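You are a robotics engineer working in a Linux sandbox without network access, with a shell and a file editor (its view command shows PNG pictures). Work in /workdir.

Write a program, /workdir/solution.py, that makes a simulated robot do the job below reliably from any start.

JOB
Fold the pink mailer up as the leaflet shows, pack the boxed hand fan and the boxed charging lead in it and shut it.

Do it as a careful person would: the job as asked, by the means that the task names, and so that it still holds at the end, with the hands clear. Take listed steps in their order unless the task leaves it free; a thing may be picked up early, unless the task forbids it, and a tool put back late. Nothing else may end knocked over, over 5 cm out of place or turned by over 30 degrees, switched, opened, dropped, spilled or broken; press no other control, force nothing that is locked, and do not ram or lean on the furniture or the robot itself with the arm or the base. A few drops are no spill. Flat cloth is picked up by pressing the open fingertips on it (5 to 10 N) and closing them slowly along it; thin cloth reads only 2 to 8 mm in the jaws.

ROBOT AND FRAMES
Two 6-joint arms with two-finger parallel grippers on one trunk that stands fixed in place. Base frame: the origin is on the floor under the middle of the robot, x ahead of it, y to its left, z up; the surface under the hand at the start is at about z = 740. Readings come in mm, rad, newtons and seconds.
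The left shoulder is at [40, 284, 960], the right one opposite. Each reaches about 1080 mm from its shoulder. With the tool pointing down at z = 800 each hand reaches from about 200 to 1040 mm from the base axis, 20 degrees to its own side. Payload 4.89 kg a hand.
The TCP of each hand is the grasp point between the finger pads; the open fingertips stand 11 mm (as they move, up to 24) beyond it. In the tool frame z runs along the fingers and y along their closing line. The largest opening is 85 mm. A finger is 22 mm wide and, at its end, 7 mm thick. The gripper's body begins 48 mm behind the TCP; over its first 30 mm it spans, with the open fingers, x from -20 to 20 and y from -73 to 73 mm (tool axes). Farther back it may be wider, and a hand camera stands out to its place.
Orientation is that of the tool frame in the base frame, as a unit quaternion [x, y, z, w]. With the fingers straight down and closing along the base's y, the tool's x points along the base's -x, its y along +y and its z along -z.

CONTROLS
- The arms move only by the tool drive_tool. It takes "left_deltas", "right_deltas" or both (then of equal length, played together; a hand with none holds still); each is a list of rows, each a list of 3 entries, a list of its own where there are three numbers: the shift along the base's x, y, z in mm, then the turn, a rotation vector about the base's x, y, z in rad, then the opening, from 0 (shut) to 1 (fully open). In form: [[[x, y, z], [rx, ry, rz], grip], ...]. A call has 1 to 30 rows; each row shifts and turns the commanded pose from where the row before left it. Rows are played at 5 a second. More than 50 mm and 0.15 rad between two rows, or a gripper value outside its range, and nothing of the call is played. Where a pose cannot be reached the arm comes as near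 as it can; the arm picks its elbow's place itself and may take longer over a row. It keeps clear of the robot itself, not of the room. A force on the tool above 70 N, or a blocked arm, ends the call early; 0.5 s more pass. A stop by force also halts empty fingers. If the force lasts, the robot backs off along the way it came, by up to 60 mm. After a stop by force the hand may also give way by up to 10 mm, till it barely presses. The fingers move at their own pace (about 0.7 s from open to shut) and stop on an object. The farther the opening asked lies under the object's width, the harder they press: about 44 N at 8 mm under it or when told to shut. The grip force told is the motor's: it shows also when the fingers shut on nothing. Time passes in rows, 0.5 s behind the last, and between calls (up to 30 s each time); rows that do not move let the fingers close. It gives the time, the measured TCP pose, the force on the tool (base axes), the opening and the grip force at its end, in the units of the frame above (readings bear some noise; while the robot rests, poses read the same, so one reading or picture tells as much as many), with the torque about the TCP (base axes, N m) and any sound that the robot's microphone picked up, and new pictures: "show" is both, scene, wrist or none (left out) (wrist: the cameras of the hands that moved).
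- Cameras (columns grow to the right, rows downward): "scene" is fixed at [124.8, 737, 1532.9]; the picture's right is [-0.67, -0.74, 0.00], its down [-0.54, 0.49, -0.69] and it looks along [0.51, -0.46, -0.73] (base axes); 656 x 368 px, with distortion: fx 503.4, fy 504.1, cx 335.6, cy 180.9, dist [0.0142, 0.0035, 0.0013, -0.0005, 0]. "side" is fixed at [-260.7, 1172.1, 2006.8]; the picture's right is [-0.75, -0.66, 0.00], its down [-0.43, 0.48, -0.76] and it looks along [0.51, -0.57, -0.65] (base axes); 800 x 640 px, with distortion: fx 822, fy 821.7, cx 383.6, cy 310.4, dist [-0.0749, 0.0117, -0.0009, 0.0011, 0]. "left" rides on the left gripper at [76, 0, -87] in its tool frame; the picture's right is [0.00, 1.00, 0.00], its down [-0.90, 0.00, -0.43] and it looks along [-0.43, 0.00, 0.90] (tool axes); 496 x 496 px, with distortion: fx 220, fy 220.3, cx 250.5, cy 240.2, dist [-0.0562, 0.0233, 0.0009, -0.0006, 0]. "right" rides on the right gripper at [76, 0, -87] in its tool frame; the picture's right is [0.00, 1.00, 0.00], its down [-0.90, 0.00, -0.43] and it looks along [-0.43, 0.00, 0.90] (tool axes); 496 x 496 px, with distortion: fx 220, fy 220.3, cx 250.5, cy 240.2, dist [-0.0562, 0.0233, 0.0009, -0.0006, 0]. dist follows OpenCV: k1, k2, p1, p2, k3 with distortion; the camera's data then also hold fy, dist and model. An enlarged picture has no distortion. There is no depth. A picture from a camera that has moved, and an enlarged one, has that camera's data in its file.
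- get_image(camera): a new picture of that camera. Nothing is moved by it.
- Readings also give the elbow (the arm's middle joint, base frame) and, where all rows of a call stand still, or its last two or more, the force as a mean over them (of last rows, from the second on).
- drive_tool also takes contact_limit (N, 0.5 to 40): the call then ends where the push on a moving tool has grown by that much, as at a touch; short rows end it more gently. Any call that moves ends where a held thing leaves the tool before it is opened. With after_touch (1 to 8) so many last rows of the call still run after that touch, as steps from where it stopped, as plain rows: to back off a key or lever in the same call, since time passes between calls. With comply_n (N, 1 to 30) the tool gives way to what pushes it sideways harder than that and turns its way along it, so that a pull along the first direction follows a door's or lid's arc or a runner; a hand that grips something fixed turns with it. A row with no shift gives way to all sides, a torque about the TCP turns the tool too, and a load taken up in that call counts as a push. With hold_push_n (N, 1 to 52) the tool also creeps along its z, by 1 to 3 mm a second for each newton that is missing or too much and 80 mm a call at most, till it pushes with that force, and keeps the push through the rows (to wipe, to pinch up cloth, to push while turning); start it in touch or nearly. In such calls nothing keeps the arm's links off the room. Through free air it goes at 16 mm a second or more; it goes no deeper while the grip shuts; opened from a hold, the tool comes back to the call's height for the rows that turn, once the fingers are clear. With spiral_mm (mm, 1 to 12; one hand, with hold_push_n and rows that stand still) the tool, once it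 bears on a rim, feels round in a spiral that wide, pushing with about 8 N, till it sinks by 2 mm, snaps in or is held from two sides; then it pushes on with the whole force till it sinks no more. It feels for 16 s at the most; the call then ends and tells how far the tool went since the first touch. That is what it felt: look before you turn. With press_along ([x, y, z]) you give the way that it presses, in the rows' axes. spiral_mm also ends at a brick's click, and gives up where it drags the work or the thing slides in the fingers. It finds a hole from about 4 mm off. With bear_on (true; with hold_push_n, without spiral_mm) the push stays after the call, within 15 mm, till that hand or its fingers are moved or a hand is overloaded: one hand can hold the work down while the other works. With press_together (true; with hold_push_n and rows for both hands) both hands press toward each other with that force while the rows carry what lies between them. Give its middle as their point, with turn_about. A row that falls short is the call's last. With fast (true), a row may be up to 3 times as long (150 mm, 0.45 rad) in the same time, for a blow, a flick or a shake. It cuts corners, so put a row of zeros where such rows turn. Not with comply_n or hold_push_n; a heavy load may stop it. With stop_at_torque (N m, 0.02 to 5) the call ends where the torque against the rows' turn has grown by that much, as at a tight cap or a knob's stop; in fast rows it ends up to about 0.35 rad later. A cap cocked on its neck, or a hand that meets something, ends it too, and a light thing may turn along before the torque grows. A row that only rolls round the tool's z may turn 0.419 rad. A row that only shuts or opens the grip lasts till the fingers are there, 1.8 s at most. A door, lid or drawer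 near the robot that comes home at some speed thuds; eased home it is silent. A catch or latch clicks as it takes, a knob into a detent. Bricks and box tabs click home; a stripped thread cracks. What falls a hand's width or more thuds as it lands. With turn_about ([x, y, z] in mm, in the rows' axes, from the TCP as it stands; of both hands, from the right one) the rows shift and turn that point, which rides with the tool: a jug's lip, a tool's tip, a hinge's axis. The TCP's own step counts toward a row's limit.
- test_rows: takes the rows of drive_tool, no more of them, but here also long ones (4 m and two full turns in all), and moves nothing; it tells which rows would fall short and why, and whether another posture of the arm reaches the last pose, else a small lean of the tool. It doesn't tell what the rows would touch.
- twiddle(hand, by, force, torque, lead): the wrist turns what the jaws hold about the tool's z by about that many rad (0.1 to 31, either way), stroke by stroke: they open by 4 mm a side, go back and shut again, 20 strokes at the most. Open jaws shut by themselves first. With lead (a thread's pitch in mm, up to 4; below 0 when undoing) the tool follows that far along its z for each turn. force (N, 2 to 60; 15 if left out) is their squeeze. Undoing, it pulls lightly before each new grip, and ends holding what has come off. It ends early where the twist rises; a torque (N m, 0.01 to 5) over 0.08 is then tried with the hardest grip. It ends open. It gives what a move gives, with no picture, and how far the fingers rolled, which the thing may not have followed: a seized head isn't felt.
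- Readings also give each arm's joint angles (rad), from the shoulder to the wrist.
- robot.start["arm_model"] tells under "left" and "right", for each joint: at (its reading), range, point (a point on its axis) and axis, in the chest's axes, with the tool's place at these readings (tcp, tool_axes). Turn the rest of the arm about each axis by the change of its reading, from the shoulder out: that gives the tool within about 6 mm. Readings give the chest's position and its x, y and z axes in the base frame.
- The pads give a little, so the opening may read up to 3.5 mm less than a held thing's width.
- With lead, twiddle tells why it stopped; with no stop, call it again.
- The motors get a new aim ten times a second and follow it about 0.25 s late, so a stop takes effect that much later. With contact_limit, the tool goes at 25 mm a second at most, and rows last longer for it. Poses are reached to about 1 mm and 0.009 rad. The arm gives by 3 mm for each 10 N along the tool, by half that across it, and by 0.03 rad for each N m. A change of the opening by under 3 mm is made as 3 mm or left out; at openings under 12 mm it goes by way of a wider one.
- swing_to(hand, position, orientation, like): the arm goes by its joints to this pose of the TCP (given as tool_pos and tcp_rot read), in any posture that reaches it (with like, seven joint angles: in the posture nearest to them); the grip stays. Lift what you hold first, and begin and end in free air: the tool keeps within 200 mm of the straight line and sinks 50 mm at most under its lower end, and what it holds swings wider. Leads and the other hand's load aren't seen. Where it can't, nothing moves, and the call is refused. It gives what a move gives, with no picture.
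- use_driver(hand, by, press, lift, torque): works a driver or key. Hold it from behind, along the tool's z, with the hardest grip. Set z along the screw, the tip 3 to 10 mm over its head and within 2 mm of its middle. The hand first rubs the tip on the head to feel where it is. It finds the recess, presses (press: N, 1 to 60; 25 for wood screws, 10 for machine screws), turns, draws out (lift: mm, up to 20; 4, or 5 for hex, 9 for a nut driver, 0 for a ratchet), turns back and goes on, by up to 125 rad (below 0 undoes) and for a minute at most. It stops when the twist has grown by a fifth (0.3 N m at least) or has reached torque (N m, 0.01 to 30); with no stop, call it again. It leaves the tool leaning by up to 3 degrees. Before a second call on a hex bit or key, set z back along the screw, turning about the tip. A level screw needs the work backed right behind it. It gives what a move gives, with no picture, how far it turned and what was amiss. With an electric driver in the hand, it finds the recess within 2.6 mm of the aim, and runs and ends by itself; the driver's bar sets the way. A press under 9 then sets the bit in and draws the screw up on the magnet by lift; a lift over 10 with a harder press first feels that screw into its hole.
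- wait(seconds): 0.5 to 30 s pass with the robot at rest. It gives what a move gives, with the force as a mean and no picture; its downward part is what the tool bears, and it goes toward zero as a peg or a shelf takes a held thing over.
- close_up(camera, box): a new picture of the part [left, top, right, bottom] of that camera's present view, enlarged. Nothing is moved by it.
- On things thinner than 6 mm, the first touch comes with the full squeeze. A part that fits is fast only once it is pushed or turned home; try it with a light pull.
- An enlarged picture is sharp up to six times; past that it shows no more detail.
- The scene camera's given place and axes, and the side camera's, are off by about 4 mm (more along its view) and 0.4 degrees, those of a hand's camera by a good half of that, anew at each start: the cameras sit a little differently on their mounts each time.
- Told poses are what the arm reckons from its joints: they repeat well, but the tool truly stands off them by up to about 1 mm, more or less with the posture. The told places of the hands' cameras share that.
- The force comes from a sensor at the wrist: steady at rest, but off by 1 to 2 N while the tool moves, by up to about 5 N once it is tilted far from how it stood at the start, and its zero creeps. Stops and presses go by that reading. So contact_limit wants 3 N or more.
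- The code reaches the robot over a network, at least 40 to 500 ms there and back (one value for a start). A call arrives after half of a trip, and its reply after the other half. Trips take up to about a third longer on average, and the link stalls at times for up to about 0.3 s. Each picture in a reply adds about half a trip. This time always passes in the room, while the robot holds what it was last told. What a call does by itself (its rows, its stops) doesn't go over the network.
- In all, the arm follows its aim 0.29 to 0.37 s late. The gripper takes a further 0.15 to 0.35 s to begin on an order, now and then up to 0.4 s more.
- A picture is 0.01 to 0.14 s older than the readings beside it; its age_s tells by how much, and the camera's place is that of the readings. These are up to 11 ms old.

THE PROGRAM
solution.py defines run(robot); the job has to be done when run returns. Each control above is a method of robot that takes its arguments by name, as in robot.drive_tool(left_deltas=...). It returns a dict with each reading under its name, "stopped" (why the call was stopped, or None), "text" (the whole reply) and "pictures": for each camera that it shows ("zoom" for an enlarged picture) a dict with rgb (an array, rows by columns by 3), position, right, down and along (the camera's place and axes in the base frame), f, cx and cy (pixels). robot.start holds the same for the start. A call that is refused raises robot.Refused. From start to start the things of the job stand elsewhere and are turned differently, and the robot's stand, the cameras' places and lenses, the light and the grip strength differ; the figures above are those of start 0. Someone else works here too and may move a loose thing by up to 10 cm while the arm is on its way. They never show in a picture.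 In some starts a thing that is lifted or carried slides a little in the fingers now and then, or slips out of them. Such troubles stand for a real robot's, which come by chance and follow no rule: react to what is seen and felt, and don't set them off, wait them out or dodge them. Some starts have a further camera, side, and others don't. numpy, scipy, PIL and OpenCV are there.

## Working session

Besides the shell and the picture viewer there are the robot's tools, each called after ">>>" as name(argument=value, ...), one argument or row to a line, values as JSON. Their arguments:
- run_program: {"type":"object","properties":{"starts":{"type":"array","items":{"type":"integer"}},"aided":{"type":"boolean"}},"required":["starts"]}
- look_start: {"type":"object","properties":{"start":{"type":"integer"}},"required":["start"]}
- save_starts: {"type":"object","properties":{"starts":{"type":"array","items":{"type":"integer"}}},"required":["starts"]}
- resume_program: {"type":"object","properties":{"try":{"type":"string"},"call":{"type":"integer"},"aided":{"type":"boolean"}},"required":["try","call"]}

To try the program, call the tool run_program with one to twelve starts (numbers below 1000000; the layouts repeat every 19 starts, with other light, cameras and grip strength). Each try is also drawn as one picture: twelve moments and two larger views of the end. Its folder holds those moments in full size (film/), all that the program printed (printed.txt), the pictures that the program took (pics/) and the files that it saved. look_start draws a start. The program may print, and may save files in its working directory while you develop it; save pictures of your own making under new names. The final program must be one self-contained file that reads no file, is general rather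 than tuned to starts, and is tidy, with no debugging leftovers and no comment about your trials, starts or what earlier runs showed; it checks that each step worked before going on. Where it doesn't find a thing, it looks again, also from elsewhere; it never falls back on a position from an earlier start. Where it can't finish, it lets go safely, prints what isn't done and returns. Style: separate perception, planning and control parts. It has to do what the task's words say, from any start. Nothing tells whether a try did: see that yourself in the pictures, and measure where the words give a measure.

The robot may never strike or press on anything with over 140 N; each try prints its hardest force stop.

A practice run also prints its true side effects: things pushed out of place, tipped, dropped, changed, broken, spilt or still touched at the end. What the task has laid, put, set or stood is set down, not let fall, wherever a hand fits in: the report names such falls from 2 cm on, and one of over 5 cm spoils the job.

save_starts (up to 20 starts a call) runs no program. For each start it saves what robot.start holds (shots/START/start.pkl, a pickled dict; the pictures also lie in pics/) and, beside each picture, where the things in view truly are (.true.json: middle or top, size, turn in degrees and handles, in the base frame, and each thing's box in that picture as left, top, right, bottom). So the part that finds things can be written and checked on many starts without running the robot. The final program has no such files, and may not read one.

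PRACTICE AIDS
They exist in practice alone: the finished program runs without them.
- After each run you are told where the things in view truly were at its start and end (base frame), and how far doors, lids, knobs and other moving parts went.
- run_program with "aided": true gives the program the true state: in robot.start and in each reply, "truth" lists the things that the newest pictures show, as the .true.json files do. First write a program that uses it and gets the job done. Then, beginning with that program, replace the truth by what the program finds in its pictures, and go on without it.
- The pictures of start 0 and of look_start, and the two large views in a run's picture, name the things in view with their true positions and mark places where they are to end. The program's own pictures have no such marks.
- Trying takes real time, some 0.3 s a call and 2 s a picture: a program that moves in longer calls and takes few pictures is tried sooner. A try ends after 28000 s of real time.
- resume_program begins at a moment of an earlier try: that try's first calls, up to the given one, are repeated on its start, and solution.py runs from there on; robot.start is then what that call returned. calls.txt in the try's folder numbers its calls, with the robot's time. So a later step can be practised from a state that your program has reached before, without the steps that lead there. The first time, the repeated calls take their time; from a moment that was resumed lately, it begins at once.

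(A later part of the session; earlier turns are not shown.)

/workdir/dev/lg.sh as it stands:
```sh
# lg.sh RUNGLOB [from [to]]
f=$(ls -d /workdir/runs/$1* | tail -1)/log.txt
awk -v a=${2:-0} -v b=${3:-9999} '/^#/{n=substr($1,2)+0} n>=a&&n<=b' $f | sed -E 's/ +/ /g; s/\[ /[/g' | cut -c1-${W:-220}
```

```bash
cd /workdir; W=150 bash dev/lg.sh 044 | grep -e sight -e '==' -e '!!' -e 'put_in.*\(lead\|fan\)' | sed -E 's/ [a-z_]+:([0-9]+)/ :\1/; s/\{.stopped.: .stopped in row [0-9]+ .right hand.: (.{22}).*/\1/'
```

```text
== find the goods after #206
 sight#209 lead s1 [480.1 60.4 9. ] [23.6 0. 0. ] [-1.1 -0.3 0. ] n95 s0.95 0.2s
 sight#212 fan s1 [412.7 301.5 18. ] [-87.2 0. 0. ] [-0.9 -2. 0. ] n115 s0.98 0.4s
== pack the boxed charging lead after #227
 sight#235 lead i2 [373.4 32.4 9.4] [25.1 -2. -4.7] [-0.6 0.3 0.4] n173 s0.95 1.6s
== pick_up after #235
== test drop 120 0 after #245
 sight#259 lead i2 [179.3 -4.8 9.5] [1.2 -3.3 9. ] [1.7 -59.1 -98.5] n148 s0.93 1.4s
== pick_up after #259
== test drop 90 0 after #269
#271 501 :1411 R[89 -9 -625][0 0 1]g85 lead[638 74 752 90 0]
 sight#283 lead i2 [15.2 -7.6 19.6] [1.2 -15.6 -2.5] [-0.8 1.1 7.6] n116 s0.65 1.7s
== pick_up after #283
== test drop 30 0 after #293
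#295 540 :1411 R[29 -8 -621][0 0 0]g85 lead[634 70 752 83 0]
 sight#307 lead i2 [20.4 -11.8 11. ] [-6.5 1.2 4.5] [-1.1 -0. -1. ] n127 s0.72 1.8s
== pick_up after #307
#319 584 :1396 R[-20 0 -728][0 0 1]g45 lead[645 91 754 89 4] !! the force on the tool 
 sight#329 lead i2 [-0.8 -1.5 9.9] [-0.1 -0.1 1.4] [-1.5 -0. -2.1] n140 s0.76 1.3s
 sight#341 lead i2 [-2.1 37.3 6.3] [0.6 1.6 18.6] [1.2 0.8 -5.7] n146 s0.84 2.1s
== pack the boxed hand fan after #341
 sight#349 fan i2 [301.6 272.1 18.4] [-86.3 -0.1 179.5] [-0.9 -0. 0.4] n220 s0.90 1.8s
== pick_up after #349
== test drop 160 0 after #359
#361 665 :1411 R[160 -9 -612][0 1 1]g85 fan[636 -74 802 -90 35]
 sight#373 fan i2 [165.1 -7.1 62.1] [0.5 -34.9 -0.8] [-0.8 -0.6 0.1] n207 s0.90 1.4s
== pick_up after #373
== test drop 80 0 after #383
#385 705 :1411 R[79 -8 -611][0 1 0]g85 fan[627 38 805 -92 35]
 sight#397 fan i2 [52.9 -17.1 65.7] [-1.8 -35.1 2.1] [0. -0.2 0.7] n208 s0.83 1.3s
== pick_up after #397
== test drop 25 0 after #407
#409 746 :1411 R[24 -8 -611][0 0 0]g85 fan[624 83 761 -85 0] lead[686 93 752 91 0]
 sight#421 fan i2 [7.5 -19.6 21. ] [5.2 -0.3 -5.5] [1.4 0.1 -0. ] n182 s0.81 1.2s
== pick_up after #421
== test drop 118 0 after #431
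#433 786 :1411 R[117 -8 -610][-1 1 1]g85 fan[639 -42 818 -90 54]
 sight#445 fan i2 [133. -5.4 77.6] [0.4 -54.4 -0.8] [-0.9 -0.6 -0.4] n252 s0.94 1.3s
== pick_up after #445
#457 831 :1396 R[-1 -14 -711][0 0 1]g49 fan[630 91 766 -91 13] !! the force on the tool 
 sight#467 fan i2 [1.4 -16.1 21.1] [-0.7 0.4 6. ] [0.6 0.3 0.1] n166 s0.77 1.2s
```

```bash
cd /workdir/dev; ls; wc -l f/*.py; cat f/p0.py
```

```text
build.py
camlib.py
chain_ok.py
dry.py
e1.py
e2.py
e3.py
e4.py
ed.py
f
fake.py
harness.py
ik.py
last.sh
lg.sh
lib0.py
mont.py
r.py
s1.py
s2.py
s3.py
s4.py
s5.py
sm.sh
t1.py
t2.py
v
vl.py
  205 f/p0.py
  323 f/p1.py
  268 f/p2.py
  836 f/p3.py
 1632 total
"""Fold a flat roll-end mailer, pack two boxed goods in it and shut it, with two arms.

The file has four parts: the models of the things, perception (fitting the models to the hand
cameras' pictures), planning (where the mailer and the hands should go) and control.

Lengths are in mm and angles in degrees. The mailer's own frame has its origin on the table under
the middle of its floor, X to its right, Y toward its lid and Z up. A side is -1 (left) or +1
(right); the hand of that side works on it.
"""
import re
from collections import namedtuple
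from itertools import product

import cv2
import numpy as np
from scipy import ndimage
from scipy.spatial.transform import Rotation

# ================================================================================================
# Models
# ================================================================================================

TABLE_Z = 740.0
LEFT, RIGHT = -1, 1
SIDES = (LEFT, RIGHT)
NAME = {LEFT: "left", RIGHT: "right"}
UP = np.array([0.0, 0.0, 1.0])
PLACE = ("x", "y", "yaw")
POSE = ("x", "y", "z", "yaw", "pitch", "roll")

CARD = 3.0                      # thickness of the card
HALF_X, HALF_Y = 108.3, 66.5    # from the floor's middle to the creases round it
WALL, SIDE_WALL = 74.5, 75.0    # heights of the front and back walls, and of the side walls
RIM = 6.8                       # the strip on top of a side wall
INNER = 73.5                    # the inner side wall
LID = 129.0
TUCK = 70.5
WING_X = 96.4                   # from the lid's middle to a wing's crease


def sin(angle):
    return np.sin(np.radians(angle))


def cos(angle):
    return np.cos(np.radians(angle))


def unit(vector):
    vector = np.asarray(vector, float)
    return vector / np.linalg.norm(vector, axis=-1, keepdims=True)


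def turn(axis, angle):
    """The matrix of a turn about an axis."""
    return Rotation.from_rotvec(unit(axis) * np.radians(angle)).as_matrix()


class Frame:
    """A rigid transform: the origin and axes of one frame in another."""

    def __init__(self, origin=(0, 0, 0), axes=np.eye(3)):
        self.origin, self.axes = np.asarray(origin, float), axes

    @classmethod
    def of(cls, state):
        """The frame of a thing; what its state doesn't name is as for a thing flat on the table."""
        x, y, z, *angles = (state.get(name, 0.0) for name in POSE)
        return cls([x, y, TABLE_Z + z], Rotation.from_euler("ZYX", angles, degrees=True).as_matrix())

    @classmethod
    def hinged(cls, point, outward, angle):
        """Folds what lies outward of a level crease through the point upward by the angle."""
        axes = turn([outward[1], -outward[0], 0], angle)
        return cls(np.asarray(point, float) - axes @ point, axes)

    def __matmul__(self, other):
        return Frame(self.point(other.origin), self.axes @ other.axes)

    def point(self, points):
        return np.asarray(points, float) @ self.axes.T + self.origin

    def local(self, points):
        return (np.asarray(points, float) - self.origin) @ self.axes

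    def inverse(self):
        return Frame(self.local([0, 0, 0]), self.axes.T)

    @property
    def yaw(self):
        return np.degrees(np.arctan2(-self.axes[0, 1], self.axes[1, 1]))


class Panel:
    """A convex piece of a blank, as it lies flat, with points spread along its edge and over it."""

    def __init__(self, name, parent, crease, outward, corners):
        self.name, self.parent, self.crease, self.outward = name, parent, crease, outward
        self.corners = cv2.convexHull(np.float32(corners))[:, 0].astype(float)
        sides = np.roll(self.corners, -1, 0) - self.corners
        self.normals = unit(sides[:, ::-1] * [1, -1])
        counts = np.ceil(np.linalg.norm(sides, axis=1) / 6).astype(int)
        self.edge = np.vstack([corner + np.outer((np.arange(n) + 0.5) / n, side)
                               for corner, side, n in zip(self.corners, sides, counts)])
        self.edge_normals = np.repeat(self.normals, counts, 0)
        spans = [np.linspace(a, b, 2 * int((b - a) / 25) + 3)[1::2]
                 for a, b in zip(self.corners.min(0), self.corners.max(0))]
        grid = np.stack(np.meshgrid(*spans), -1).reshape(-1, 2)
        self.area = grid[self.outside(grid) <= 0]

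    def outside(self, points):
        """How far points in its plane are outside its edge; negative within it."""
        return (points @ self.normals.T - (self.corners * self.normals).sum(1)).max(1)


def at_height(points, height):
    return np.column_stack([points, np.full(len(points), float(height))])


class Shape:
    """Panels joined by creases. Its state gives its pose and the fold of each panel by name.

    The first panel lies `height` above its origin. `rest` is its state to begin with, without its
    place, and `radius` how far its origin may be from the middle of a patch of its colour.
    """

    def __init__(self, name, panels, height, thickness, fold, radius):
        self.name, self.panels, self.height, self.thickness = name, panels, height, thickness
        self.rest, self.radius = {panel.name: fold for panel in panels[1:]}, radius

    def frames(self, state):
        """Where the middle plane of each panel is in the base frame."""
        frames = {}
        for panel in self.panels:
            if panel.parent is None:
                frames[panel.name] = Frame.of(state) @ Frame(UP * self.height)
            else:
                fold = Frame.hinged([*panel.crease, 0], panel.outward, state[panel.name])
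                frames[panel.name] = frames[panel.parent] @ fold
        return list(frames.values())

    def distance(self, frames, points):
        """How near the nearest of the points is to its panels."""
        parts = ((panel, frame.local(points)) for panel, frame in zip(self.panels, frames))
        return min(np.hypot(panel.outside(local[:, :2]).clip(0), local[:, 2]).min()
                   for panel, local in parts) - self.thickness / 2


def rectangle(x0, x1, y0, y1):
    return [(x0, y0), (x1, y0), (x1, y1), (x0, y1)]


def mailer_shape():
    top, lid_end = HALF_Y + WALL, HALF_Y + WALL + LID
    outer = HALF_X + SIDE_WALL
    tuck = [(93, lid_end)] + [(70.4 + 22 * cos(a), lid_end + TUCK - 22 + 22 * sin(a))
                              for a in (0, 30, 60, 90)]
    ear = np.array([(104.8, 68), (167.5, 68), (167.8, 123.6), (142, 137.5), (104.8, 139.7)])
    wing = np.array([(WING_X, 142.3), (120, 150.7), (141.5, 168.5), (163.3, 199), (163.3, 241.7),
                     (WING_X, 265.8)])
    panels = [
        Panel("floor", None, None, None, rectangle(-HALF_X, HALF_X, -HALF_Y, HALF_Y)),
        Panel("front", "floor", (0, -HALF_Y), (0, -1), rectangle(-106, 106, -top - 0.7, -HALF_Y)),
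        Panel("back", "floor", (0, HALF_Y), (0, 1), rectangle(-106, 106, HALF_Y, top)),
        Panel("lid", "back", (0, top), (0, 1), rectangle(-98, 98, top, lid_end)),
        Panel("tuck", "lid", (0, lid_end), (0, 1), tuck + [(-x, y) for x, y in tuck]),
    ]
    for s, side in NAME.items():
        panels += [
            Panel(f"{side} front ear", "front", (s * 104.8, 0), (s, 0), ear * [s, -1]),
            Panel(f"{side} back ear", "back", (s * 104.8, 0), (s, 0), ear * [s, 1]),
            Panel(f"{side} wing", "lid", (s * WING_X, 0), (s, 0), wing * [s, 1]),
        ]
        for name, parent, start, length, near, far in (
                (f"{side} wall", "floor", HALF_X, SIDE_WALL, 67.8, 67.8),
                (f"{side} rim", f"{side} wall", outer, RIM, 64.2, 64.2),
                (f"{side} inner", f"{side} rim", outer + RIM, INNER, 64, 61)):
            corners = [(s * x, e * y) for x, y in ((start, near), (start + length, far)) for e in SIDES]
            panels.append(Panel(name, parent, (s * start, 0), (s, 0), corners))
    return Shape("mailer", panels, CARD / 2, CARD, fold=0.0, radius=160)


class Carton(Shape):
    """A closed carton, with its origin in its middle."""

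    def __init__(self, name, length, width, height):
        x, y = length / 2, width / 2
        panels = [Panel("top", None, None, None, rectangle(-x, x, -y, y))]
        for s, side in NAME.items():
            panels += [Panel(f"{side} end", "top", (s * x, 0), (s, 0), rectangle(s * x, s * (x + height), -y, y)),
                       Panel(f"{side} side", "top", (0, s * y), (0, s), rectangle(-x, x, s * y, s * (y + height)))]
        panels.append(Panel("bottom", "right side", (0, y + height), (0, 1),
                            rectangle(-x, x, y + height, y + height + width)))
        super().__init__(name, panels, height / 2, 0.0, fold=-90.0, radius=x)
        self.rest.update(z=height / 2, pitch=0.0, roll=0.0)
        self.size = np.array([length, width, height], float)

    def corners(self, state):
        return Frame.of(state).point(self.size / 2 * list(product(SIDES, repeat=3)))


MAILER = mailer_shape()
FAN = Carton("boxed hand fan", 165, 50, 36)
LEAD = Carton("boxed charging lead", 85, 45, 18)
```

```bash
cd /workdir/dev; cat f/p1.py
```

```text
# ================================================================================================
# Perception
# ================================================================================================

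MOUNT_SPREAD = np.array([2.0, 2.0, 3.0, 0.3, 0.3, 0.3])


def white_balance(picture):
    """Gains that make the gripper's palm grey. Take them high up, where the card doesn't light it."""
    rows, columns = picture["rgb"].shape[:2]
    palm = picture["rgb"][-rows // 10:, 2 * columns // 5:3 * columns // 5].mean((0, 1))
    return (palm[1] / palm).clip(0.85, 1.18)


class View:
    """One hand-camera picture, sorted by colour, with the geometry to project into it.

    `mount` is the camera's shift and turn off its nominal place, shared by all its views.
    """

    def __init__(self, picture, mount, gains):
        self.focal = np.array([picture["f"], picture.get("fy", picture["f"])])
        self.centre = np.array([picture["cx"], picture["cy"]]) - 0.5
        self.nominal = Frame(picture["position"],
                             np.column_stack([picture[axis] for axis in ("right", "down", "along")]))
        self.mount = mount
        matrix = np.array([[self.focal[0], 0, self.centre[0]], [0, self.focal[1], self.centre[1]], [0, 0, 1]])
        self.rgb = cv2.undistort(np.float32(picture["rgb"]), matrix, np.float64(picture.get("dist", [0] * 5)))
        smooth = cv2.GaussianBlur(self.rgb, (0, 0), 0.7)
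        self.glare = smooth[..., 1] > 247
        r, g, b = cv2.split(np.where(self.glare[..., None], 255, smooth * gains))
        warm, cold = (r - g) / (r + g + 20), (b - g) / (b + g + 20)
        self.blue = (cold > 0.07) & (warm < -0.04) & (b > 60)
        self.green = (warm < -0.075) & (cold < 0.05)
        self.orange = (warm > 0.13) & (cold < -0.06)
        self.pink = (cold > -0.04) & np.select([smooth[..., 0] > 246, r > 55, r > 35],
                                               [r - g > 8, warm > 0.06, warm > 0.18], False)
        black = (g < 75) & ~(self.green | self.pink | self.orange | self.blue)
        self.dark = cv2.morphologyEx(np.uint8(black), cv2.MORPH_OPEN, np.ones((5, 5))) > 0
        self.pale = (r > 110) & ~(self.blue | self.orange | self.green)
        self.mark = {MAILER: self.pink, LEAD: self.blue, FAN: self.orange}
        self.colour = {MAILER: self.pink}

    def tell_cartons(self, mailer):
        """Marks each carton's pixels: its own colour, and the pale print and glare that join it."""
        card = self.pink & (cv2.dilate(silhouette(MAILER, mailer, self), np.ones((15, 15))) > 0)
        for carton in (LEAD, FAN):
            mask = np.uint8(self.mark[carton] | self.pale & ~card)
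            labels = cv2.connectedComponents(cv2.morphologyEx(mask, cv2.MORPH_CLOSE, np.ones((5, 5))))[1]
            marked = cv2.erode(np.uint8(self.mark[carton]), np.ones((3, 3))) > 0
            self.colour[carton] = ndimage.binary_fill_holes(np.isin(labels, labels[marked]))
        return self

    def camera(self):
        return self.nominal @ Frame(self.mount[:3], Rotation.from_rotvec(np.radians(self.mount[3:])).as_matrix())

    def project(self, points):
        """Pixels of points in the base frame; NaN for points that aren't in front of the lens."""
        local = self.camera().local(points)
        depth = np.where(local[..., 2:] > 20, local[..., 2:], np.nan)
        return local[..., :2] / depth * self.focal + self.centre

    @staticmethod
    def read(image, pixels):
        """The image's values at the pixels, zero outside it."""
        u, v = np.moveaxis(np.nan_to_num(pixels, nan=-1).round().astype(int), -1, 0)
        within = (u >= 0) & (v >= 0) & (u < image.shape[1]) & (v < image.shape[0])
        return image[v * within, u * within] * within

    def evidence(self, shape):
        """For each pixel, how much it speaks for the shape covering it. Hands and glare tell nothing."""
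        return np.select([self.mark[shape], self.colour[shape], self.green, self.dark | self.glare],
                         [1.0, 0.5, -1.0, 0.0], -0.4)


def outline(shape, frames, eye, beyond):
    """Each panel's points on the shape's silhouette as seen from the eye, and points just beyond them."""
    pairs = []
    for panel, frame in zip(shape.panels, frames):
        face = np.sign(frame.local(eye)[2]) * shape.thickness / 2
        pairs.append(np.stack([at_height(panel.edge, face),
                               at_height(panel.edge + beyond * panel.edge_normals, face)], 1))
    outer = np.vstack([frame.point(pair[:, 1]) for frame, pair in zip(frames, pairs)])
    free = np.ones(len(outer), bool)
    for panel, frame in zip(shape.panels, frames):
        start = frame.local(eye)
        rays = frame.local(outer) - start
        reach = -start[2] / (rays[:, 2:] + 1e-9)
        free &= ~((reach[:, 0] > 0) & (panel.outside((start + reach * rays)[:, :2]) < 1.5))
    masks = np.split(free, np.cumsum([len(pair) for pair in pairs])[:-1])
    return [pair[mask] for pair, mask in zip(pairs, masks)]


def placed(frames, points):
    return np.concatenate([frame.point(part) for frame, part in zip(frames, points)])


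def search(shape, state, views, shift, swing, steps):
    """The best place on a grid round the state's: its colour within the silhouette and not beyond."""
    offsets = np.arange(-shift, shift + 1, steps[0])
    shifts = at_height(np.stack(np.meshgrid(offsets, offsets), -1).reshape(-1, 2), 0)
    yaws = state["yaw"] + np.arange(-swing, swing + 0.1, steps[1])
    scores = np.zeros((len(yaws), len(shifts)))
    for view in views:
        evidence = view.evidence(shape)
        for row, yaw in zip(scores, yaws):
            frames = shape.frames({**state, "yaw": yaw})
            within = placed(frames, [at_height(panel.area, 0) for panel in shape.panels])
            beyond = placed(frames, outline(shape, frames, view.camera().origin, 4 + steps[0] / 2))[::3, 1]
            for points, sign in ((within, 1), (beyond, -1)):
                row += sign * view.read(evidence, view.project(points + shifts[:, None])).mean(1)
    i, j = np.unravel_index(scores.argmax(), scores.shape)
    return {**state, "x": state["x"] + shifts[j, 0], "y": state["y"] + shifts[j, 1], "yaw": yaws[i]}


def find_edges(shape, view, pixels, normals, reach):
    """How far along each normal the shape's colour ends, in pixels; NaN where no such edge is seen."""
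    steps = np.arange(-reach - 4, reach + 5)
    lines = np.nan_to_num(pixels[:, None] + steps[:, None] * normals[:, None], nan=-9)
    inside = view.read(view.colour[shape], lines)
    outside = view.read(~view.colour[shape] & ~view.dark, lines)
    ends = inside[:, :-7] & inside[:, 3:-4] & ~inside[:, 4:-3] & outside[:, 7:]
    distance = np.where(ends, np.abs(steps[3:-4] + 0.5), np.inf)
    first = distance.argmin(1)
    window = lines[np.arange(len(lines))[:, None], first[:, None] + np.arange(8)]
    colours = cv2.remap(view.rgb, np.float32(window), None, cv2.INTER_LINEAR)
    colours -= colours[:, -1:]
    share = (colours * colours[:, :1]).sum(2) / ((colours[:, :1] ** 2).sum(2) + 1)
    return np.where(ends.any(1), steps[first] + share.clip(0, 1).sum(1) - 0.5, np.nan)


Fit = namedtuple("Fit", "state spread matched share convincing")


def refine(shape, state, spread, views, reaches=(12, 6, 3, 3), calibrate=False):
    """Fits the silhouette to the pictures' edges.

    `spread` names the state's values that may change and how far they are expected to be off. With
    `calibrate`, the cameras' mounts are fitted too.
    """
    names = list(spread)
    mounts = list({id(view.mount): view.mount for view in views}.values()) if calibrate else []
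    values = np.concatenate([[state[name] for name in names], *mounts])
    expected = np.concatenate([values[:len(names)], np.zeros(6 * len(mounts))])
    stiffness = np.concatenate([list(spread.values())] + [MOUNT_SPREAD] * len(mounts)) ** -2.0

    def adopt(trial):
        for mount, part in zip(mounts, trial[len(names):].reshape(-1, 6)):
            mount[:] = part
        return {**state, **dict(zip(names, trial))}

    def project(trial):
        frames = shape.frames(adopt(trial))
        return [view.project(placed(frames, line)) for view, line in zip(views, lines)]

    for reach in reaches:
        frames = shape.frames(adopt(values))
        lines = [outline(shape, frames, view.camera().origin, 4) for view in views]
        lines = [[np.concatenate([pair, pair[:, :1] + np.cross(UP, pair[:, 1:] - pair[:, :1])], 1)
                  for pair in line] for line in lines]
        pixels, normals, errors, seen = [], [], [], 0
        for view, points in zip(views, project(values)):
            across = unit((points[:, 2] - points[:, 0])[:, ::-1] * [1, -1])
            across *= np.sign((across * (points[:, 1] - points[:, 0])).sum(1, keepdims=True))
            pixels.append(points[:, 0])
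            normals.append(across)
            errors.append(find_edges(shape, view, points[:, 0], across, reach))
            seen += (view.read(~view.dark, points[:, 0] + 4 * across)
                     & view.read(~view.dark, points[:, 0] - 4 * across)).sum()
        found = np.isfinite(np.concatenate(errors))
        pixels, normals, errors = (np.concatenate(part)[found] for part in (pixels, normals, errors))
        slopes = np.nan_to_num(np.column_stack([
            ((np.concatenate(project(values + nudge))[found, 0] - pixels) * normals).sum(1) / 0.05
            for nudge in np.eye(len(values)) * 0.05]))
        step = np.zeros(len(values))
        for scale in np.linspace(reach / 2, max(reach / 6, 0.7), 6):
            weights = 1 / (1 + ((errors - slopes @ step) / scale) ** 2) ** 2
            matrix = slopes.T * weights @ slopes + np.diag(stiffness)
            step = np.linalg.solve(matrix, slopes.T * weights @ errors + stiffness * (expected - values))
        values = values + step
    matched = int((np.abs(errors - slopes @ step) < 1.5).sum())
    spreads = dict(zip(names, np.sqrt(np.diag(np.linalg.inv(matrix)))))
    share = matched / max(seen, 1)
    error = max(spreads["x"], spreads["y"], np.radians(spreads["yaw"]) * shape.radius)
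    return Fit(adopt(values), spreads, matched, share, matched >= 20 and share > 0.5 and error < 2.5)


def locate(shape, state, views, shift, swing, folds=None):
    """The fit of a shape that may be anywhere within the shift and swing of the state's place."""
    step = np.clip(shift / 8, 8, 16)
    state = search(shape, state, views, shift, swing, (step, 6))
    state = search(shape, state, views, step, 6, (step / 4, 1.5))
    return refine(shape, state, {"x": 10, "y": 10, "yaw": 4, **(folds or {})}, views, (6, 4, 3))


def find(shape, views, yaw, swing):
    """The best fit of a shape at any patch of its colour in the views, or None."""
    fits = []
    for view in views:
        _, _, stats, centres = cv2.connectedComponentsWithStats(np.uint8(view.mark[shape]))
        camera = view.camera()
        for index in 1 + np.argsort(-stats[1:, cv2.CC_STAT_AREA])[:5]:
            ray = camera.axes @ [*((centres[index] - view.centre) / view.focal), 1]
            if ray[2] > -0.2:
                continue
            depth = (TABLE_Z + 2 * shape.height - camera.origin[2]) / ray[2]
            if stats[index, cv2.CC_STAT_AREA] * (depth / view.focal[0]) ** 2 < shape.radius ** 2 / 8:
                continue
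            x, y, _ = camera.origin + depth * ray
            fits.append(locate(shape, {**shape.rest, "x": x, "y": y, "yaw": yaw}, [view], shape.radius, swing))
    return max((fit for fit in fits if fit.convincing), key=lambda fit: fit.matched * fit.share, default=None)


def locate_tumbled(carton, middle, views):
    """The fit of a carton near a point, where it may lie on any face or lean on something.

    Random poses climb toward the one that covers most of its colour in both of two views.
    """
    random = np.random.default_rng(0)
    normals = np.repeat(np.vstack([np.eye(3), -np.eye(3)]), 60, 0)
    points = np.where(normals, normals, random.uniform(-1, 1, normals.shape)) * carton.size / 2
    evidence = [view.evidence(carton) for view in views]

    def score(poses):
        axes = Rotation.from_euler("ZYX", poses[:, 3:], degrees=True).as_matrix().swapaxes(1, 2)
        resting = np.abs(axes[..., 2]) @ carton.size / 2
        poses[:, 2] = poses[:, 2].clip(resting, resting + SIDE_WALL + CARD)
        surface = points @ axes + poses[:, None, :3] + UP * TABLE_Z
        sums = []
        for view, image in zip(views, evidence):
            rays = view.camera().origin - surface
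            sizes = (normals / carton.size @ axes * rays).sum(2).clip(0) / np.linalg.norm(rays, axis=2) ** 3
            sums.append((sizes * view.read(image, view.project(surface))).sum(1))
        return np.mean(sums, 0) + np.min(sums, 0)

    poses = random.uniform(-1, 1, (4000, 6)) * [110, 110, 60, 90, 60, 0] + [*middle[:2], 0, 0, 0, 0]
    poses[::2, 4], poses[::3, 5] = 0, 90
    scores = np.concatenate([score(part) for part in np.split(poses, 10)])
    for count, step in ((80, 12), (40, 6), (20, 3)):
        best = np.argsort(-scores)[:count]
        poses, scores = poses[best], scores[best]
        for _ in range(60):
            trials = poses + random.normal(0, step, poses.shape) * (random.random(poses.shape) < 0.5)
            results = score(trials)
            better = results > scores
            poses[better], scores[better] = trials[better], results[better]
    fits = [refine(carton, {**carton.rest, **dict(zip(POSE, pose))}, dict.fromkeys(POSE, 15), views, (8, 4, 3))
            for pose in poses[np.argsort(-scores)[:12]]]
    return max(fits, key=lambda fit: fit.matched * fit.share)


def silhouette(shape, state, view):
    """The pixels that the shape would cover."""
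    mask = np.zeros(view.dark.shape, np.uint8)
    edges = [at_height(panel.edge, 0) for panel in shape.panels]
    pixels = view.project(placed(shape.frames(state), edges))
    for polygon in np.split(pixels, np.cumsum([len(edge) for edge in edges])[:-1]):
        polygon = polygon[np.isfinite(polygon[:, 0])]
        if len(polygon):
            cv2.fillConvexPoly(mask, np.int32(polygon.round()), 1)
    return mask


def scan_folds(shape, state, views, names):
    """Tries each named crease through its range; one that can't be seen keeps its expected fold."""
    evidence = [np.float32(view.evidence(shape)) for view in views]

    def score(trial, name):
        seen = sum(float(np.vdot(image, silhouette(shape, trial, view))) for image, view in zip(evidence, views))
        return seen - 5 * abs(trial[name] - state[name])

    best = state
    for name in 2 * list(names):
        angles = np.arange(state[name] % 6 - 36, 126, 6)
        best = max(({**best, name: angle} for angle in angles), key=lambda trial: score(trial, name))
    return best


class Room:
    """A map of the table from above: where its front edge is and what else stands on it."""

    CELL = 5.0
    CORNER = np.array([300.0, -600.0])
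    SIZE = (180, 320)

    def __init__(self, views, things):
        cells = np.stack(np.meshgrid(*map(np.arange, self.SIZE), indexing="ij"), -1)
        points = np.dstack([self.CORNER + self.CELL * cells, np.full(self.SIZE, TABLE_Z)])
        seen, mat = np.zeros(self.SIZE, bool), np.zeros(self.SIZE, bool)
        for view in views:
            pixels = view.project(points)
            seen |= view.read(cv2.erode(np.uint8(~view.dark), np.ones((7, 7))), pixels) > 0
            mat |= view.read(view.green, pixels)
        seen &= self.distances(self.footprints(things)) > 30
        near = seen & (np.abs(points[..., 1] - things[MAILER]["y"] - 100) < 400)
        on_table = (mat & near).sum(1) > 0.7 * near.sum(1)
        first = np.convolve(on_table, np.ones(12), "valid").argmax()
        self.edge = self.CORNER[0] + self.CELL * first
        self.blocked = cv2.morphologyEx(np.uint8(seen & ~mat), cv2.MORPH_OPEN, np.ones((3, 3)))
        self.blocked[:first + 4] = 0

    def cells(self, points):
        return ((points[..., :2] - self.CORNER) / self.CELL)[..., ::-1]

    def footprints(self, things):
        mask = np.zeros(self.SIZE, np.uint8)
        for shape, state in things.items():
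            for panel, frame in zip(shape.panels, shape.frames(state)):
                corners = self.cells(frame.point(at_height(panel.corners, 0)))
                cv2.fillConvexPoly(mask, np.int32(corners.round()), 1)
        return mask

    def distances(self, mask):
        """For each cell, how far it is outside the mask; negative within it."""
        outside, inside = (cv2.distanceTransform(np.uint8(m), cv2.DIST_L2, 5) for m in (mask == 0, mask > 0))
        return self.CELL * (outside - inside)

    def clearance(self, things):
        """A function that tells how far points are from the obstacles and the given things."""
        distances = self.distances(self.blocked | self.footprints(things))
        return lambda points: View.read(distances, self.cells(points))
```

```bash
cd /workdir/dev; cat f/p2.py
```

```text
# ================================================================================================
# Planning
# ================================================================================================

Target = namedtuple("Target", "position axes grip")

JAW = 85.0                                  # the largest opening
SHOULDER = {LEFT: np.array([60.0, 420.0, 960.0]), RIGHT: np.array([60.0, -420.0, 960.0])}
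ARM, ARM_OFFSET, WRIST, HAND = 816.0, 134.0, 100.0, 242.0
FRONTWARD = np.array([0.0, -1.0, 0.0])
TABLE = Frame([0, 0, TABLE_Z])
SQUARE_YAW = -90.0                          # the mailer's front wall faces the robot
LID_LIFT_X = 30.0                           # where the lid is lifted from the table
LID_ROOM = (250.0, 200.0)                   # a hand beyond this X or this Y is clear of the open lid


def tip_length(grip):
    """How far the fingertips stand beyond the TCP; the fingers swing forward as they close."""
    return np.sqrt(57.5 ** 2 - (37 - JAW / 2 * (1 - grip)) ** 2) - 33


def pointing(back, camera):
    """The tool's axes with its wrist toward `back` and its camera toward `camera`."""
    z = -unit(back)
    x = unit(np.asarray(camera) - z * np.dot(camera, z))
    return np.column_stack([x, np.cross(z, x), z])


def jaws_along_y(side, tilt=0.0):
    return pointing([side * sin(tilt), 0, cos(tilt)], [side, 0, 0])


def jaws_along_x(side, tilt=0.0):
    return pointing([side * sin(tilt), 0, cos(tilt)], FRONTWARD)


def tips_at(frame, point, axes, grip, finger=None, behind=0.0):
    """The target that puts the middle between the fingertips at a point, all given in a frame.

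    With `finger`, it puts there the tip of the finger that lies that way, `behind` its gripping face.
    """
    sideways = 0 if finger is None else (JAW / 2 * grip + behind) * np.sign(axes[:, 1] @ finger)
    axes = frame.axes @ axes
    return Target(frame.point(point) - axes @ [0, sideways, tip_length(grip)], axes, grip)


def shifted(target, shift):
    return target._replace(position=target.position + shift)


def reach_margin(side, target):
    """How much farther the arm could stretch than the target needs."""
    wrist = target.position - HAND * target.axes[:, 2] - SHOULDER[side]
    heading = np.arctan2(wrist[1], wrist[0]) - side * np.arcsin(min(1, ARM_OFFSET / np.hypot(*wrist[:2])))
    ahead = np.array([np.cos(heading), np.sin(heading), 0])
    forearm_end = wrist - WRIST * unit(np.cross(target.axes[:, 2], np.cross(UP, ahead)))
    return ARM - np.hypot(forearm_end @ ahead, forearm_end[2])


def within_reach(side, target):
    """The target, leant toward the shoulder about the fingertips as far as is needed to reach it."""
    tips = target.position + tip_length(target.grip) * target.axes[:, 2]
    for lean in range(0, 40, 2):
        rotation = turn(np.cross(tips - SHOULDER[side], UP), lean)
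        leant = Target(tips + rotation @ (target.position - tips), rotation @ target.axes, target.grip)
        if reach_margin(side, leant) > 10:
            break
    return leant


def overview(side, offset):
    """A place high over that side of the table, for looking at all of it."""
    point = np.array([680, 90 - side * 210, 370]) + [*offset, 0]
    return within_reach(side, tips_at(TABLE, point, pointing(UP, [-1, 0, 0]), 1))


def perch(box, side, along_x=False):
    """A place beside and over the mailer, clear of all its parts, for looking at it."""
    if along_x:
        return within_reach(side, tips_at(box, [side * 215, 20, 190], jaws_along_x(side), 1))
    return within_reach(side, tips_at(box, [side * 140, -35, 190], jaws_along_y(side), 1))


def holding_axes(box, spot):
    """How the right hand leans to hold down a spot on the blank, out of the left one's way."""
    choices = [turn(UP, min(SQUARE_YAW - box.yaw, 0) * part) @ jaws_along_y(RIGHT, tilt)
               for part, tilt in ((0, 25), (0.5, 28), (1, 32), (1, 38))]
    reached = (axes for axes in choices if reach_margin(RIGHT, tips_at(box, [*spot, 70], axes, 1)) > 10)
    return next(reached, choices[-1])


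def zone(x0, x1, y0, y1):
    """Points that fill a rectangle of the mailer's frame."""
    spans = [np.linspace(a, b, int(abs(b - a) / 20) + 2) for a, b in ((x0, x1), (y0, y1))]
    return at_height(np.stack(np.meshgrid(*spans), -1).reshape(-1, 2), 0)


# What a stage of the work asks of the mailer's place: the best place for the arms, the zones that
# should be free (with a weight each) and the fingertip places that an upright hand has to reach.
Site = namedtuple("Site", "best zones reaches")
FOLDING_SITE = Site(
    best=(605, 190),
    zones=[(zone(-290, 290, -15, 15), 2.0), (zone(-60, 60, 340, 365), 2.0),
           (zone(-310, -140, -70, 160), 1.0), (zone(140, 315, -135, 135), 0.5)],
    reaches=[(LEFT, (LID_LIFT_X, 318, 70)), (RIGHT, (100, 0, 110))])
PACKING_SITE = Site(
    best=(645, 90),
    zones=[(zone(-200, 0, -60, 90), 1.0), (zone(0, 185, -60, 20), 0.5), (zone(0, 235, 20, 130), 0.5)],
    reaches=[(RIGHT, (-40, 0, 140))])


def low_outline(state):
    """The points of the mailer's edges that are near the table, in its own frame."""
    points = placed(MAILER.frames(state), [at_height(panel.edge[::2], 0) for panel in MAILER.panels])
    points = Frame.of(state).local(points)
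    return points[points[:, 2] < 40]


def choose_place(site, state, edge, clearance):
    """The place, square to the robot, that suits a stage of the work best."""
    zones = [(low_outline(state), 3.0), *site.zones]

    def cost(place):
        box = Frame.of(place)
        crowding = [weight * max(0, 10 - clearance(box.point(points)).min()) for points, weight in zones]
        stretch = [4 * max(0, 12 - reach_margin(side, tips_at(box, point, jaws_along_y(side), 1)))
                   for side, point in site.reaches]
        return np.square(crowding + stretch).sum() + 0.3 * np.hypot(*(box.origin[:2] - site.best))

    return min(({"x": x, "y": y, "yaw": SQUARE_YAW}
                for x in np.arange(max(edge + 52, site.best[0] - 40), max(edge + 70, site.best[0] + 31), 5.0)
                for y in np.arange(site.best[1] - 90, site.best[1] + 171, 5.0)), key=cost)


def plan_slide(state, goal, clearance):
    """Places to slide the mailer through on its way to the goal, by the way that has most room."""
    points = low_outline(state)
    start, end = (np.array([place[name] for name in PLACE], float) for place in (state, goal))

    def room_by(via):
        way = np.vstack([np.linspace(start, via, 8)[1:], np.linspace(via, end, 8)])
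        return sum(min(12, clearance(Frame.of(dict(zip(PLACE, place))).point(points)).min()) for place in way)

    shares = [(0.5, 0.5, 0.5), (0, 1, 0.5), (1, 0, 0.5), (0.5, 0.5, 1), (0.5, 0.5, 0), (0, 0, 1), (1, 1, 0)]
    via = max((start + (end - start) * share for share in shares), key=room_by)
    return [dict(zip(PLACE, via)), goal]


def lid_frame(box, back, lid):
    """A frame on the lid's crease that has the mailer's axes when the lid stands upright."""
    return box @ Frame([0, HALF_Y + WALL * cos(back), CARD / 2 + WALL * sin(back)], turn([1, 0, 0], back + lid - 90))


def wing_target(box, side, lid, wing, grip, away=0.0):
    """Fingers on both faces of a wing, from its top edge, leaning toward its free end."""
    frame = lid_frame(box, 89, lid) @ Frame([side * WING_X, 0, 0], turn(UP, -side * wing))
    return tips_at(frame, [side * (50 + away * sin(25)), 0, 86 + away * cos(25)], jaws_along_y(side, 25), grip)


def tuck_target(box, lid, tuck, grip, away=0.0):
    """The right hand's fingers on both faces of the tuck flap, from its free edge."""
    frame = lid_frame(box, 89, lid) @ Frame([0, 0, LID], turn([1, 0, 0], tuck))
    return tips_at(frame, [40 + away * sin(30), 0, 38 + away * cos(30)], jaws_along_y(RIGHT, 30), grip)


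def cap_target(box, lid, tuck, away=0.0):
    """The right hand astride the tuck flap's crease, one fingertip on the lid and one on the flap."""
    half, leg = (180 - tuck) / 2, 45
    frame = lid_frame(box, 89, lid) @ Frame([25, 0, LID], turn([1, 0, 0], -half))
    grip = 2 * (leg * sin(half) + CARD / 2 * cos(half)) / JAW
    return tips_at(frame, [0, 0, away - leg * cos(half) + CARD / 2 * sin(half)], jaws_along_y(RIGHT), grip)


def round_the_lid(box, start, end):
    """Targets that take the right hand from one place to another without meeting the open lid."""
    places = box.local([start.position, end.position])
    if places[:, 1].max() < 5 or places[:, 1].min() > LID_ROOM[1] or places[:, 0].min() > LID_ROOM[0] - 5:
        return [end]
    wide = [shifted(target, box.axes[:, 0] * max(0, LID_ROOM[0] + 30 - place[0]))
            for target, place in zip((start, end), places)]
    return [within_reach(RIGHT, target) for target in wide] + [end]


def upright_over(target, height):
    """The right hand upright, that far above a target and at least clear of the mailer's walls."""
    position = target.position + UP * height
    position[2] = np.clip(position[2], TABLE_Z + 130, TABLE_Z + 190)
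    return within_reach(RIGHT, Target(position, pointing(UP, np.cross(target.axes[:, 1], -UP)), target.grip))


def spare_seat(box, carton, edge, clearance):
    """A free place on the table for a carton, to the right of the mailer."""
    x, y, _ = carton.size / 2
    points = zone(-x, x, -y - 30, y + 30)

    def room(seat):
        return min(30, clearance(seat.point(points)).min(), seat.origin[0] - edge - y)

    return max((box @ Frame([out, back, 0]) for out in (280, 330, 380) for back in (0, 60, -60, 120)), key=room)


def viewpoints(box, middle):
    """Two targets for the right hand from which its camera sees a carton, in the open mailer or not."""
    x, y, _ = box.local(middle)
    if x < LID_ROOM[0] and y < LID_ROOM[1] + 20:
        x, y = (x - 30, -15) if x < HALF_X else (x, min(y, -15)) if y < 60 else (LID_ROOM[0], y)
    return [within_reach(RIGHT, tips_at(box, [x, y, 170], axes, 1))
            for axes in (jaws_along_x(RIGHT), jaws_along_y(RIGHT))]


def extent(box, carton, state):
    """The least and greatest X, Y and Z of a carton in the mailer's frame."""
    corners = box.local(carton.corners(state))
    return corners.min(0), corners.max(0)


def is_stowed(box, carton, state):
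    """Whether a carton lies in the mailer, clear of where the lid, its wings and its tuck flap go."""
    low, high = extent(box, carton, state)
    return max(-low[0], high[0]) < WING_X - 3 and -58 < low[1] and high[1] < HALF_Y + 4 and high[2] < WALL - 8


def hand_points(grip):
    """Points on the outside of the fingers, their knuckles and the camera, in the tool's frame."""
    gap = JAW / 2 * grip
    bends = [(gap, 0), (gap + 7, 0), (gap + 13, 6), (gap + 13, 40), (gap + 30, 47), (61 + 7 * grip, 87 + 12 * grip)]
    profile = np.vstack([np.linspace(a, b, int(np.hypot(*np.subtract(a, b)) / 3) + 2) for a, b in zip(bends, bends[1:])])
    fingers = [(x, s * y, tip_length(grip) - back) for x in (-12, 12) for s in SIDES for y, back in profile]
    return np.array(fingers + [(x, 0, -83) for x in range(-54, 97, 4)])


# A way to take a carton. `seat` is the frame under the carton once the fingers have squared it up,
# `tool` the tool's frame in that one, `opening` the grip to come with and `lean` the tool's tilt
# along the carton.
Grasp = namedtuple("Grasp", "seat tool width opening lean")


def holding(grasp, seat, grip=0):
    """The target that puts a held carton on a seat."""
    frame = seat @ grasp.tool
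    return Target(frame.origin, frame.axes, grip)


def plan_grasp(carton, state, height, obstacles):
    """The plainest grasp of a carton's sides that is clear of the obstacles and in reach, or None.

    The fingertips go down to that height above its underside.
    """
    pose = Frame.of(state)
    across = 1 + np.abs(pose.axes[2, 1:]).argmin()
    y, z = pose.axes[:, across], pose.axes[:, 3 - across]
    y, z = y * np.sign(y @ [cos(20), -sin(20), 0]), z * np.sign(z @ [0, -0.2, 1])
    seat = Frame(pose.origin - z * carton.size[3 - across] / 2, np.column_stack([np.cross(y, z), y, z]))
    width = carton.size[across]
    frames = {shape: shape.frames(where) for shape, where in obstacles.items()}
    choices = product(range(-60, 61, 15), range(-24, 25, 6), (0, -20, 20), (0, 4), (0, 0.5, 0.8))
    for lean, tilt, along, higher, narrower in sorted(choices, key=lambda c: np.abs(c) @ [1, 1.2, 0.7, 1, 5]):
        tips = np.array([along, 0, height + higher])
        squared = seat @ Frame(tips, turn([1, 0, 0], tilt)) @ Frame(-tips)
        tool = Frame(*tips_at(Frame(), tips, jaws_along_y(RIGHT, lean), width / JAW)[:2])
        grasp = Grasp(squared, tool, width, 1 - narrower * (1 - width / JAW), lean)
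        target = holding(grasp, squared)
        points = (squared @ tool).point(hand_points(grasp.opening))
        if (target.axes[2, 2] < -cos(48) and points[:, 2].min() > TABLE_Z and reach_margin(RIGHT, target) > 8
                and all(shape.distance(frames[shape], points) > 1.5 for shape in frames)):
            return grasp
    return None
```

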